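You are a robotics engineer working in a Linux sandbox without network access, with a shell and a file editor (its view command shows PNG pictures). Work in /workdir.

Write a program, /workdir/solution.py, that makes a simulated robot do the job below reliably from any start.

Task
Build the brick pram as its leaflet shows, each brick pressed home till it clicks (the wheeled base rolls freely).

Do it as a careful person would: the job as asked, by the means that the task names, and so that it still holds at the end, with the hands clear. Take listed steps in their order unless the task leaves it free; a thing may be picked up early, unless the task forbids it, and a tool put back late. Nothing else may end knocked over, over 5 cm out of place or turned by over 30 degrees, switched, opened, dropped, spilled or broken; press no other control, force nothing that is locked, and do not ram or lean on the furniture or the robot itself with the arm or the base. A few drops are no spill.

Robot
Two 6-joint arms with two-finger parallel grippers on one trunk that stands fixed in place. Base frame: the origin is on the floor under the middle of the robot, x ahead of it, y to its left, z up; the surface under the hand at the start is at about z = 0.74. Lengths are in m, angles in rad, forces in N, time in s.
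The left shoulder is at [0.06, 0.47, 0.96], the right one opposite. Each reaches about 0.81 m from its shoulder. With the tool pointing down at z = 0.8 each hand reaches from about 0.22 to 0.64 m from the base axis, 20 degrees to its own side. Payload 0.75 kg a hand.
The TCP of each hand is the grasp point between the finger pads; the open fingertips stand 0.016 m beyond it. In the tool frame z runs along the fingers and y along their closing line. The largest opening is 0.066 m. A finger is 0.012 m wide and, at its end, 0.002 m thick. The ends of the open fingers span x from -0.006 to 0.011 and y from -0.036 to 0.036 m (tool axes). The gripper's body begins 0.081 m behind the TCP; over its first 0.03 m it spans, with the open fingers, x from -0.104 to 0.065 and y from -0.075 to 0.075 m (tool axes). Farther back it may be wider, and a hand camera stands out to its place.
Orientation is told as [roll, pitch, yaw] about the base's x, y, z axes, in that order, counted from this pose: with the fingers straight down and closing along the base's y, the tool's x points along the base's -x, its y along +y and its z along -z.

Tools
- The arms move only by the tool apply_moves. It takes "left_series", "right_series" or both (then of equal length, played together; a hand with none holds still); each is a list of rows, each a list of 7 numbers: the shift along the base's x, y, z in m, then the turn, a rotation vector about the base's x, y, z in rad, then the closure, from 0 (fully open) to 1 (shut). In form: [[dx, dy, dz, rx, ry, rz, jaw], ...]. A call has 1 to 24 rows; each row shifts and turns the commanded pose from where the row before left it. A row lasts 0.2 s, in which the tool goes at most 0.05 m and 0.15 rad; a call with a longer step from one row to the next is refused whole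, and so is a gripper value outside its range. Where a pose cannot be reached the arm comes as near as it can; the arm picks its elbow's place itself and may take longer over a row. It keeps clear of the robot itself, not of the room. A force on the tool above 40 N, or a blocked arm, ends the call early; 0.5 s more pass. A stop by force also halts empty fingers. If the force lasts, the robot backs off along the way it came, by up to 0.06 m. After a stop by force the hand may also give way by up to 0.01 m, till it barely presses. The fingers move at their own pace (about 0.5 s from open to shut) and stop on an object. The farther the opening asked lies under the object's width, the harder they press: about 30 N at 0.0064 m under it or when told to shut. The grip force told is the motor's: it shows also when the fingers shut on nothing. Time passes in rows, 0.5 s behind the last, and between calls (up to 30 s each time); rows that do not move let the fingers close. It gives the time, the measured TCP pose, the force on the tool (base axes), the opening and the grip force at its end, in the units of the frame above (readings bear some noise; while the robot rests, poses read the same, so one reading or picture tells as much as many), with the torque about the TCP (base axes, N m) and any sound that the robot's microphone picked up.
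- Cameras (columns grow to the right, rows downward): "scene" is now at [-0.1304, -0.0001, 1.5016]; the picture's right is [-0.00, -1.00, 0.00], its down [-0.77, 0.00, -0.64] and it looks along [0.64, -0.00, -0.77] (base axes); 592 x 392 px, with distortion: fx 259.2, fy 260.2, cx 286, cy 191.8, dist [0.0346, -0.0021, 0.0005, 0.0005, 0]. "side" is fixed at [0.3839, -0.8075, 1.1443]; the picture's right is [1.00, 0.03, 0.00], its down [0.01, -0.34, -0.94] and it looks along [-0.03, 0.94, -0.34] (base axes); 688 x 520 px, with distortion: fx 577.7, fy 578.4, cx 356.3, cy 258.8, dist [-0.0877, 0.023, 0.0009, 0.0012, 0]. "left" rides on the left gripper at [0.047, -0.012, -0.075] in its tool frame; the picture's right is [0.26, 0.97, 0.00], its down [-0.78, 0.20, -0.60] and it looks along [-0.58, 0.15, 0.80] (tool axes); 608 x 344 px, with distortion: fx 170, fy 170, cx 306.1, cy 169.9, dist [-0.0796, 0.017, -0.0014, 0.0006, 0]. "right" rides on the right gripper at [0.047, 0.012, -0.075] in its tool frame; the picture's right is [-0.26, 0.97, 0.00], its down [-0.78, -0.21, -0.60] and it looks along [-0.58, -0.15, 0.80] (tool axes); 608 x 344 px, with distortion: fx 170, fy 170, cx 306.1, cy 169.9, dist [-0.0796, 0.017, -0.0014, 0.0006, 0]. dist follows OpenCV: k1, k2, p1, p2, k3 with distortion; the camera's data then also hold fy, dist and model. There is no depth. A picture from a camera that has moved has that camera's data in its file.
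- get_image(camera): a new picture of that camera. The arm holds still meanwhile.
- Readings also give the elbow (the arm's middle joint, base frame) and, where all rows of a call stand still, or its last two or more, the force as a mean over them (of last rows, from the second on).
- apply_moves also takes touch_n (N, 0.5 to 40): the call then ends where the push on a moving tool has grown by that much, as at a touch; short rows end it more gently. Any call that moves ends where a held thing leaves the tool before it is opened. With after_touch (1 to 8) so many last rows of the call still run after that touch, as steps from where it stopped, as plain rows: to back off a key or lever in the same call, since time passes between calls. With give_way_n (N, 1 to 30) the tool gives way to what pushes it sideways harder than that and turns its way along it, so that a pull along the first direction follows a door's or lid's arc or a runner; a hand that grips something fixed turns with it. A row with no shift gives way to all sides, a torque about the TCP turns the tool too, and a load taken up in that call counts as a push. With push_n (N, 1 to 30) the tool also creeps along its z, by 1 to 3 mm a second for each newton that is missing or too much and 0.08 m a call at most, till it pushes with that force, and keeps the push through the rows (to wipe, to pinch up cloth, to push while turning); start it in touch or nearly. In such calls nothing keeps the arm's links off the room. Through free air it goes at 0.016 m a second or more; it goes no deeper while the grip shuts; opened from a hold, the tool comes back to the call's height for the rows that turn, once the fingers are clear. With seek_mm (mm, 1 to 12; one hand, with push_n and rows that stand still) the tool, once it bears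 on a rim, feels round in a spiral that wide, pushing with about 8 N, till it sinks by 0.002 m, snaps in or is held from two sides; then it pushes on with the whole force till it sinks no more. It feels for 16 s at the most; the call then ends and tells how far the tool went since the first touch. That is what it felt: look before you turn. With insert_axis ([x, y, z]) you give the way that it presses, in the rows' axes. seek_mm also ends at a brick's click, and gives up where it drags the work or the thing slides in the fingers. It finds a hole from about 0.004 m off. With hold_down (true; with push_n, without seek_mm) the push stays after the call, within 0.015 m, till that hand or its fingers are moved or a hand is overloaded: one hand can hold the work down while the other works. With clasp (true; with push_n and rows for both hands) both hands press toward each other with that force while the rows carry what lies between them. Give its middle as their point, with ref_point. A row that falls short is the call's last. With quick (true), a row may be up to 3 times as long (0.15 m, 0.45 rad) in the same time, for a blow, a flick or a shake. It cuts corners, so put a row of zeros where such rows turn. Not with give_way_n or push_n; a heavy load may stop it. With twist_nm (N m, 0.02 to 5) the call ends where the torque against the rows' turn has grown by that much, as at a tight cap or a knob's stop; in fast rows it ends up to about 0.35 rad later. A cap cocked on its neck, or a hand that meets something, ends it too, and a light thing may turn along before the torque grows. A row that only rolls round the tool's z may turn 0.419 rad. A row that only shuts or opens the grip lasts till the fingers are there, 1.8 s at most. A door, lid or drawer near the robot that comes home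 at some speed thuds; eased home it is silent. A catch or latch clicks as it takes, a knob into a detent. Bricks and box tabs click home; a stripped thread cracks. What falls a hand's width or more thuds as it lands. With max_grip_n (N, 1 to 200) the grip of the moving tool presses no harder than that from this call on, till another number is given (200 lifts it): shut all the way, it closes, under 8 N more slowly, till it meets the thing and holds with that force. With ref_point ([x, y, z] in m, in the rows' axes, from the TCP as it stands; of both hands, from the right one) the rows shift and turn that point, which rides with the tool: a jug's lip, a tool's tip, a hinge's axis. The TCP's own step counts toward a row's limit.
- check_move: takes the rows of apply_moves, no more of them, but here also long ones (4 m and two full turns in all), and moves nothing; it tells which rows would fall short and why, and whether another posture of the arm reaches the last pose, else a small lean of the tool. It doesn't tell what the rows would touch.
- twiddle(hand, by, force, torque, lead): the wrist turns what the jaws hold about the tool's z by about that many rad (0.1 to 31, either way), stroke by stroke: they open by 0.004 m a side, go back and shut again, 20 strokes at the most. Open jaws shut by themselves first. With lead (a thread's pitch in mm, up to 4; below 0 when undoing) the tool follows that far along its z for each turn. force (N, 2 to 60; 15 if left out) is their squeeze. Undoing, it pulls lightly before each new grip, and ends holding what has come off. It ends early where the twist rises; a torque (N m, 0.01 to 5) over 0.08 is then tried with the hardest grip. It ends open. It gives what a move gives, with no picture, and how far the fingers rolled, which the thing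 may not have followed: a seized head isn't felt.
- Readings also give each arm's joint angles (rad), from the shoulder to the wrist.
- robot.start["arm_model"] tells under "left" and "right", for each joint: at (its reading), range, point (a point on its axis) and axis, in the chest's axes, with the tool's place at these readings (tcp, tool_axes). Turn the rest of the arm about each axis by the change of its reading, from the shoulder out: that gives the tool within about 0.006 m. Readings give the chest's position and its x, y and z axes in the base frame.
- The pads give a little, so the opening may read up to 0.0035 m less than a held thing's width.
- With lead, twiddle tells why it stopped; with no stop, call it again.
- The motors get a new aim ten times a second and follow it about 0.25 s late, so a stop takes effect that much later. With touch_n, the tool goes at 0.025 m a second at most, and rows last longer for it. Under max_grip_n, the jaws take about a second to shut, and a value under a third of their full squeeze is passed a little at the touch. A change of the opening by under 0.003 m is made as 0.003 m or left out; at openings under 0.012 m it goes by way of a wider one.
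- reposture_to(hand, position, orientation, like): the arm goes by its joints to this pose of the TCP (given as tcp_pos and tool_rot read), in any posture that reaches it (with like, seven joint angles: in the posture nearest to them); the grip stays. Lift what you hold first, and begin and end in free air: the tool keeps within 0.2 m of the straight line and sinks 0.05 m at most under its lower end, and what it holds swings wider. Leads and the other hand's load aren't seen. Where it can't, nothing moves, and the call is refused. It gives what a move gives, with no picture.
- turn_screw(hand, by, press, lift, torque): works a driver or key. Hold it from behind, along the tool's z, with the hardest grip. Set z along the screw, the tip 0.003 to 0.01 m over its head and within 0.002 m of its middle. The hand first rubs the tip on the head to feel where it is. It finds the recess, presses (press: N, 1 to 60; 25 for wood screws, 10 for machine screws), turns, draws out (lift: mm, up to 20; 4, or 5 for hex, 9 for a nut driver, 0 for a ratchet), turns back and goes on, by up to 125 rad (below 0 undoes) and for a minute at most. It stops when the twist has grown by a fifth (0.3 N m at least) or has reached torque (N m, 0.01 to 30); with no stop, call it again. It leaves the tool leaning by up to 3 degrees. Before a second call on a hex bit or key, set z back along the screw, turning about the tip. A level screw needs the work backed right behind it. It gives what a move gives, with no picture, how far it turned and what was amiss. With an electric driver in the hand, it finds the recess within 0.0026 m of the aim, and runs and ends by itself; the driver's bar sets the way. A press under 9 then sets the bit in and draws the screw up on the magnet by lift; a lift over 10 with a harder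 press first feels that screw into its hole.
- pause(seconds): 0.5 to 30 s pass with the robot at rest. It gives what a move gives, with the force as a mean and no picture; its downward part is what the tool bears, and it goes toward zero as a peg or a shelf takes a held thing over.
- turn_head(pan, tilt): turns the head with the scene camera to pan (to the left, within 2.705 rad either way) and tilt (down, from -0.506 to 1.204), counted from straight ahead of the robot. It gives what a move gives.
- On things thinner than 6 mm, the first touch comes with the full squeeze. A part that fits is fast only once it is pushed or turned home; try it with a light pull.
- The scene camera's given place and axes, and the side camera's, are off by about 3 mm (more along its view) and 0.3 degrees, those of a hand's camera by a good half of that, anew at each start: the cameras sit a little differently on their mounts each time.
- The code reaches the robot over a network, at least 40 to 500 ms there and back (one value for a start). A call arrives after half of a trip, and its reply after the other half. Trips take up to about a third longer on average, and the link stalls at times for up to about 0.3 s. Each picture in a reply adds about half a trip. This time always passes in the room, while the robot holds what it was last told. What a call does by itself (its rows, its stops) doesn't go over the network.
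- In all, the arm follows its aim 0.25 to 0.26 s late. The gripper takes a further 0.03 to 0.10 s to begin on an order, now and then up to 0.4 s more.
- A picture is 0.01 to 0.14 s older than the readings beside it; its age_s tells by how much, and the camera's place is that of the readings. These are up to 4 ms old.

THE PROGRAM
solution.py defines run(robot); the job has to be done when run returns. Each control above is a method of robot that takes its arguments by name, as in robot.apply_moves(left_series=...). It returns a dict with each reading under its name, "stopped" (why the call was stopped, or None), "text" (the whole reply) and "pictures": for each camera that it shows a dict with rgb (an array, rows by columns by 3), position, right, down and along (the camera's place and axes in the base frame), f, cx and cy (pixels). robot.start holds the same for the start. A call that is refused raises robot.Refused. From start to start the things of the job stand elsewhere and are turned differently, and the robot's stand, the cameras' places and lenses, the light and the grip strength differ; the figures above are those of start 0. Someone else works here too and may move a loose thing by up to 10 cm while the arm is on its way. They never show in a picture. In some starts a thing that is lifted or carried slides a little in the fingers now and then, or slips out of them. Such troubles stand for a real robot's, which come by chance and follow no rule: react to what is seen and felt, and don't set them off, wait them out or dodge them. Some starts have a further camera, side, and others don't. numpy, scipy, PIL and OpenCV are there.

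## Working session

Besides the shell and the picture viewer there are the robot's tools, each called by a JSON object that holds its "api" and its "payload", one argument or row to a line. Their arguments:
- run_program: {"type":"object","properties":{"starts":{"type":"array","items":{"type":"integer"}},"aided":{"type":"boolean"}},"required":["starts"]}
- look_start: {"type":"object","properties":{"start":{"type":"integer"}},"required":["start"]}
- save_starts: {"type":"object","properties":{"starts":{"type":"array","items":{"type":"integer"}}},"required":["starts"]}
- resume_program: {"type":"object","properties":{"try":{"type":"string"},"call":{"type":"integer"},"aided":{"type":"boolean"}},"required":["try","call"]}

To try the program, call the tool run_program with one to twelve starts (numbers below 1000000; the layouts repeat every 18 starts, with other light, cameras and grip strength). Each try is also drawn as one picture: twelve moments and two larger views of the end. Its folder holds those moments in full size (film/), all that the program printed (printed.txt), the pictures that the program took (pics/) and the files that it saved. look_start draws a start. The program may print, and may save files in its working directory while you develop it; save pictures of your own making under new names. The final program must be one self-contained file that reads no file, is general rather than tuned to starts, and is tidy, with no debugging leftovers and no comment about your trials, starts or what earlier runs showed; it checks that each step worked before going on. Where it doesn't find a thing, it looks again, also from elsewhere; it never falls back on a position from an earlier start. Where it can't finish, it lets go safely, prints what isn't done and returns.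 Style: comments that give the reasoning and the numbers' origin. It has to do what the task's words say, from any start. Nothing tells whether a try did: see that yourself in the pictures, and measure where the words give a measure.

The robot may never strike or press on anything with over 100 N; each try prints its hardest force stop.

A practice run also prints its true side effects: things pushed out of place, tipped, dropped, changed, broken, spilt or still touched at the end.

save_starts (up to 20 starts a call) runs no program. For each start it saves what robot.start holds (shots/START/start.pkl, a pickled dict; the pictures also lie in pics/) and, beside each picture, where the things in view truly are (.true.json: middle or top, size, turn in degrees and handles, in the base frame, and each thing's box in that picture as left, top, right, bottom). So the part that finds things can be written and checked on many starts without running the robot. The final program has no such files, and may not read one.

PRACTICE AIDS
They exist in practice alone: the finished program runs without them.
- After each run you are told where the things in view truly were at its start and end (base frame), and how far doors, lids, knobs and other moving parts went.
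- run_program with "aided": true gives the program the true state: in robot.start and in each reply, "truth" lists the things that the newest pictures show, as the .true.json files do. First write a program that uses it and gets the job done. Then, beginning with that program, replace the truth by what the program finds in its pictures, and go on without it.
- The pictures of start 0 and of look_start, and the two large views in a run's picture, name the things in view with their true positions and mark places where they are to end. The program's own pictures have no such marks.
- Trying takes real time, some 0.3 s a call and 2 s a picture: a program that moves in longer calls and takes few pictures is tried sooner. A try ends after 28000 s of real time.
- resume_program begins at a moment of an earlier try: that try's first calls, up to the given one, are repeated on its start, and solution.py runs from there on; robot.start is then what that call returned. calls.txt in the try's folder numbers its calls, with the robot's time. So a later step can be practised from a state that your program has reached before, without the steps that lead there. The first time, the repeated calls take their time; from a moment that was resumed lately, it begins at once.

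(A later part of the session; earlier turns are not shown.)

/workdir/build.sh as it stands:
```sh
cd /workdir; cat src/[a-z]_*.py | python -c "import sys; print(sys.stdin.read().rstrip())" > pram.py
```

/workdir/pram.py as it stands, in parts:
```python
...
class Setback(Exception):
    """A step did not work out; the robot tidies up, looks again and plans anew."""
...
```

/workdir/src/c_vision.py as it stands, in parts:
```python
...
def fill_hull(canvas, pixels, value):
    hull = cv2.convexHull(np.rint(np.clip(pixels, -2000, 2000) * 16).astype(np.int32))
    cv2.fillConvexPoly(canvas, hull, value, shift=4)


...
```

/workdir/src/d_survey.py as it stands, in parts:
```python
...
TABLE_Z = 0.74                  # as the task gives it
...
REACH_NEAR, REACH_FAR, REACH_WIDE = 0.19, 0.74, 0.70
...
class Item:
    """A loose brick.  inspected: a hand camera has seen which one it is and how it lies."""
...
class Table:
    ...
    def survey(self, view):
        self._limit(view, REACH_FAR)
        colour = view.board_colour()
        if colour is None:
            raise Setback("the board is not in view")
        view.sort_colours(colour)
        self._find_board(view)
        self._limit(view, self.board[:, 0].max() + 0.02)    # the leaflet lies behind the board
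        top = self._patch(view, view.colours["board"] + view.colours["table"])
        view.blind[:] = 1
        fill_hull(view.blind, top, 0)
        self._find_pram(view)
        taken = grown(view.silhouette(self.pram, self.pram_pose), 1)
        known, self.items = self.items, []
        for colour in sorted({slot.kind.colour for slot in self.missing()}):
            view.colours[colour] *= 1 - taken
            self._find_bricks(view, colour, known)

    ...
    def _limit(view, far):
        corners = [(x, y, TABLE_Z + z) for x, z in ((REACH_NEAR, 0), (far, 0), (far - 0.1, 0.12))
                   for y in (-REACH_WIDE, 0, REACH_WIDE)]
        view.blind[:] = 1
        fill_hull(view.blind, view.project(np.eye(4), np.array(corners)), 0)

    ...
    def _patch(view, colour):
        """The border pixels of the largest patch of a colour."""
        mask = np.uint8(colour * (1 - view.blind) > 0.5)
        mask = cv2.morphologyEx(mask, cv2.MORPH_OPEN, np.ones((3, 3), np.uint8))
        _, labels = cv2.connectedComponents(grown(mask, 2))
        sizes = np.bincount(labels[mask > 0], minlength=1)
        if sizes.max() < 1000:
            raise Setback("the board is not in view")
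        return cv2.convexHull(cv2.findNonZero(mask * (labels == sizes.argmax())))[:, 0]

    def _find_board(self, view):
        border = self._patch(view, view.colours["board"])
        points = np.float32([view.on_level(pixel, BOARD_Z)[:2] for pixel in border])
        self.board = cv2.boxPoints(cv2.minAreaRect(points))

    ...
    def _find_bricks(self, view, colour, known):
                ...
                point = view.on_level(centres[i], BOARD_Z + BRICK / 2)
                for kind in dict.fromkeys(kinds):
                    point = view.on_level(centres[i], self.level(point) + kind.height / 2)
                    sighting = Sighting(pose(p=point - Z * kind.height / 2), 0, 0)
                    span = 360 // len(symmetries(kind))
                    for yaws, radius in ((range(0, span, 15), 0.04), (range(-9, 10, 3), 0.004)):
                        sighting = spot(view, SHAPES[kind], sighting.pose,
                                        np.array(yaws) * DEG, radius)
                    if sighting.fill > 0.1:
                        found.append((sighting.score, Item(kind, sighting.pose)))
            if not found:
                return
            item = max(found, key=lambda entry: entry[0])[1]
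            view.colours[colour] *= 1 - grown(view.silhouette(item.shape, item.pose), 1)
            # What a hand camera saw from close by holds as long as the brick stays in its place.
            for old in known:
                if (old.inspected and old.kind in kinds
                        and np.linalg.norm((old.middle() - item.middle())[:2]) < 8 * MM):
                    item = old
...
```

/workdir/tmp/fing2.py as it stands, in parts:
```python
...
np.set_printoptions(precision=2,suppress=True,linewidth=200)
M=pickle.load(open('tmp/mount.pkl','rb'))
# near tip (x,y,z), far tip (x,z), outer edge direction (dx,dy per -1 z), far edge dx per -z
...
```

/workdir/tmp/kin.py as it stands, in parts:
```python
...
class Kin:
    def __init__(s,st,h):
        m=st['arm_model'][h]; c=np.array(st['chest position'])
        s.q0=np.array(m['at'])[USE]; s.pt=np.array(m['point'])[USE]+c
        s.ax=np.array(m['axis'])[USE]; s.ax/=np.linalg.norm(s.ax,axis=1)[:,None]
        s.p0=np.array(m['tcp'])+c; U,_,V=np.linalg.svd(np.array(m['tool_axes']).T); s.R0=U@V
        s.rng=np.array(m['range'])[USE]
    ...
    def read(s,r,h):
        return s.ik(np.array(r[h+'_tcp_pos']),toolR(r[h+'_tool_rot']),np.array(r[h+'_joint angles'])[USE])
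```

```bash
cd /workdir; python - <<'E'
s=open('src/d_survey.py').read()
s=s.replace('''        top = self._patch(view, view.colours["board"] + view.colours["table"])
        view.blind[:] = 1
        fill_hull(view.blind, top, 0)
''','''        top = np.vstack([self._patch(view, "table"), self._patch(view, "board")])
        view.blind[:] = 1
        fill_hull(view.blind, top, 0)
''')
s=s.replace('''        corners = [(x, y, TABLE_Z + z) for x, z in ((REACH_NEAR, 0), (far, 0), (far - 0.1, 0.12))
                   for y in (-REACH_WIDE, 0, REACH_WIDE)]
''','''        corners = [(x, y * REACH_WIDE, TABLE_Z) for x in (REACH_NEAR, far) for y in (-1, 0, 1)]
''')
s=s.replace("mask = np.uint8(colour * (1 - view.blind) > 0.5)","mask = np.uint8(view.colours[colour] * (1 - view.blind) > 0.5)")
s=s.replace('''sizes.max() < 1000:
            raise Setback("the board is not in view")''','''sizes.max() < 1000:
            raise Setback(f"the {colour} is not in view")''')
s=s.replace('self._patch(view, view.colours["board"])','self._patch(view, "board")')
s=s.replace('''                    if sighting.fill > 0.1:
                        found.append((sighting.score, Item(kind, sighting.pose)))
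''','''                    # From some sides the slope looks like a plain brick, so it chooses last.
                    rank = sighting.score * (0.7 if kind.form == "slope" else 1)
                    if sighting.fill > 0.1:
                        found.append((rank, Item(kind, sighting.pose)))
''')
open('src/d_survey.py','w').write(s)
import pickle,numpy as np
st=pickle.load(open('shots/0/start.pkl','rb'))
for h in('left','right'):
    m=st['arm_model'][h]; print(h,{k:np.round(v,3).tolist() for k,v in m.items()})
M=pickle.load(open('tmp/mount.pkl','rb')); print(M['left'].round(4))
E
sh build.sh; python tmp/tsurvey.py | cut -c1-250
```

```text
0 0.7s [ 0.227 -0.357] [0.554 0.405] 14/14 worst 7mm 6deg pram -8 1 -2deg
1 0.6s [ 0.27  -0.412] [0.591 0.352] 14/14 worst 8mm 5deg pram -13 -1 3deg; blue 2x4->black 1x4 plate d158 y77
2 0.6s [ 0.335 -0.357] [0.645 0.404] 14/14 worst 9mm 8deg pram -5 2 2deg; blue 2x4->black 1x4 plate d157 y0
3 0.7s [ 0.289 -0.409] [0.6   0.354] 14/14 worst 9mm 11deg pram 2 -0 2deg; blue 1x4->black 1x4 plate d153 y-1
4 0.7s [ 0.283 -0.4  ] [0.587 0.353] 13/14 worst 7mm 10deg pram -7 2 0deg
5 0.6s [ 0.334 -0.431] [0.645 0.334] 14/14 worst 11mm 11deg pram 3 -2 0deg; red 2x4->black 1x4 plate d200 y7
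6 0.6s [ 0.326 -0.302] [0.64  0.452] 14/14 worst 7mm 9deg pram -9 5 -1deg; blue 2x4->black 1x4 plate d128 y-89
7 0.6s [ 0.237 -0.458] [0.547 0.307] 12/14 worst 11mm 8deg pram -3 4 0deg
8 0.8s [ 0.229 -0.454] [0.531 0.301] 14/14 worst 10mm 3deg pram -12 2 0deg
9 0.5s [ 0.385 -0.36 ] [0.691 0.395] 13/14 worst 7mm 13deg pram -4 -3 2deg; blue 1x4->black 1x4 plate d148 y-39
10 0.7s [ 0.334 -0.41 ] [0.646 0.356] 14/14 worst 8mm 7deg pram -4 2 2deg; white 2x2->black 1x4 plate d130 y-52
11 0.8s [ 0.388 -0.417] [0.699 0.345] 13/14 worst 11mm 6deg pram -2 -8 0deg
12 0.8s [ 0.332 -0.351] [0.647 0.41 ] 13/14 worst 10mm 7deg pram -4 6 0deg; blue 2x4->black 1x4 plate d134 y78
13 0.9s [ 0.287 -0.517] [0.594 0.243] 14/14 worst 9mm 3deg pram -3 -8 0deg; pink 2x2 plate->black 1x4 plate d143 y-38
14 the table is not in view
15 0.8s [ 0.281 -0.329] [0.595 0.438] 14/14 worst 9mm 3deg pram 2 -1 0deg; yellow 1x4->black 1x4 plate d130 y-4
16 0.8s [ 0.283 -0.312] [0.587 0.442] 13/14 worst 9mm 13deg pram -8 -4 0deg; blue 2x4->blue 1x4 d6 y0
17 0.8s [ 0.248 -0.307] [0.58  0.462] 13/14 worst 13mm 7deg pram 6 6 -1deg; blue 1x4->black 1x4 plate d78 y-2Traceback (most recent call last):
  File "<stdin>", line 29, in <module>
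    return _wrapfunc(a, 'round', decimals=decimals, out=out)
    return _wrapit(obj, method, *args, **kwds)
    result = getattr(arr, method)(*args, **kwds)
numpy._core._exceptions._UFuncOutputCastingError: Cannot cast ufunc 'multiply' output from dtype('float64') to dtype('bool') with casting rule 'same_kind'
```

```bash
cd /workdir
python - <<'E'
import pickle,numpy as np
st=pickle.load(open('shots/0/start.pkl','rb'))
for h in('left','right'):
    m=st['arm_model'][h]; print(h,{k:v for k,v in m.items()})
M=pickle.load(open('tmp/mount.pkl','rb')); print(M['left'].round(4))
E
grep -n "table\" \|\"table\"" src/*.py; sed -n 38,62p src/d_survey.py
```

```text
left {'at': [0.73199, 0.22427, 0.0, 1.4104, 0.00017, 1.51826, 0.73042], 'range': [[-3.05433, 3.05433], [-1.81514, 1.22173], [0.0, 0.0], [0.03491, 3.10669], [-3.05433, 3.05433], [-1.8326, 2.19911], [-3.05433, 3.05433]], 'point': [[0.06, 0.47, -0.048], [0.06, 0.47, 0.0], [0.06, 0.47, 0.0], [0.1528, 0.3866, 0.2792], [0.3013, 0.2532, 0.2665], [0.3755, 0.1865, 0.2601], [0.3746, 0.1873, 0.1553]], 'axis': [[0.0, 0.0, -1.0], [0.6684, 0.7438, 0.0], [0.0, 0.0, 0.0], [0.6684, 0.7438, 0.0], [-0.7423, 0.667, 0.0639], [0.6684, 0.7438, -0.0001], [0.0086, -0.0076, 0.9999]], 'slides': [False, False, False, False, False, False, False], 'tcp': [0.3739, 0.188, 0.0604], 'tool_axes': [[-1.0, 0.0008, 0.0078], [0.0009, 1.0, 0.0076], [-0.0078, 0.0076, -0.9999]]}
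right {'at': [1.06622, 0.36722, 0.0, 1.10759, 0.00122, 1.67953, 1.06413], 'range': [[-3.05433, 3.05433], [-1.81514, 1.22173], [0.0, 0.0], [0.03491, 3.10669], [-3.05433, 3.05433], [-1.8326, 2.19911], [-3.05433, 3.05433]], 'point': [[0.06, -0.47, -0.0481], [0.06, -0.47, 0.0], [0.06, -0.47, 0.0], [0.1389, -0.3271, 0.2586], [0.2352, -0.1528, 0.2778], [0.2833, -0.0657, 0.2874], [0.2825, -0.0668, 0.1827]], 'axis': [[0.0, 0.0, 1.0], [-0.8754, 0.4834, 0.0], [0.0, 0.0, 0.0], [-0.8754, 0.4834, 0.0], [0.4812, 0.8714, 0.0959], [-0.8754, 0.4833, 0.0012], [-0.0072, -0.0106, -0.9999]], 'slides': [False, False, False, False, False, False, False], 'tcp': [0.2819, -0.0678, 0.0877], 'tool_axes': [[-1.0, -0.0015, 0.0064], [-0.0015, 0.9999, -0.0106], [-0.0064, -0.0106, -0.9999]]}
[[ 2.559e-01 -7.756e-01 -5.770e-01  4.710e-02]
 [ 9.667e-01  2.052e-01  1.529e-01 -1.250e-02]
 [-2.000e-04 -5.969e-01  8.023e-01 -7.600e-02]
 [ 0.000e+00  0.000e+00  0.000e+00  1.000e+00]]
src/c_vision.py:87:            "table": ramp(green, 0.04, 0.08) * ramp(red, -0.12, -0.18) * ramp(light, -0.8, -0.6),
src/d_survey.py:56:        top = np.vstack([self._patch(view, "table"), self._patch(view, "board")])
    def level(self, point):
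        return BOARD_Z if self.inside_board(point) > 0 else TABLE_Z

    def missing(self):
        return [slot for line in LEAFLET for slot in line if slot not in self.built]

    def fill(self, slot):
        self.built.append(slot)
        self.pram = pram_shape(self.built)

    def survey(self, view):
        self._limit(view, REACH_FAR)
        colour = view.board_colour()
        if colour is None:
            raise Setback("the board is not in view")
        view.sort_colours(colour)
        self._find_board(view)
        self._limit(view, self.board[:, 0].max() + 0.02)    # the leaflet lies behind the board
        top = np.vstack([self._patch(view, "table"), self._patch(view, "board")])
        view.blind[:] = 1
        fill_hull(view.blind, top, 0)
        self._find_pram(view)
        taken = grown(view.silhouette(self.pram, self.pram_pose), 1)
        known, self.items = self.items, []
        for colour in sorted({slot.kind.colour for slot in self.missing()}):
```

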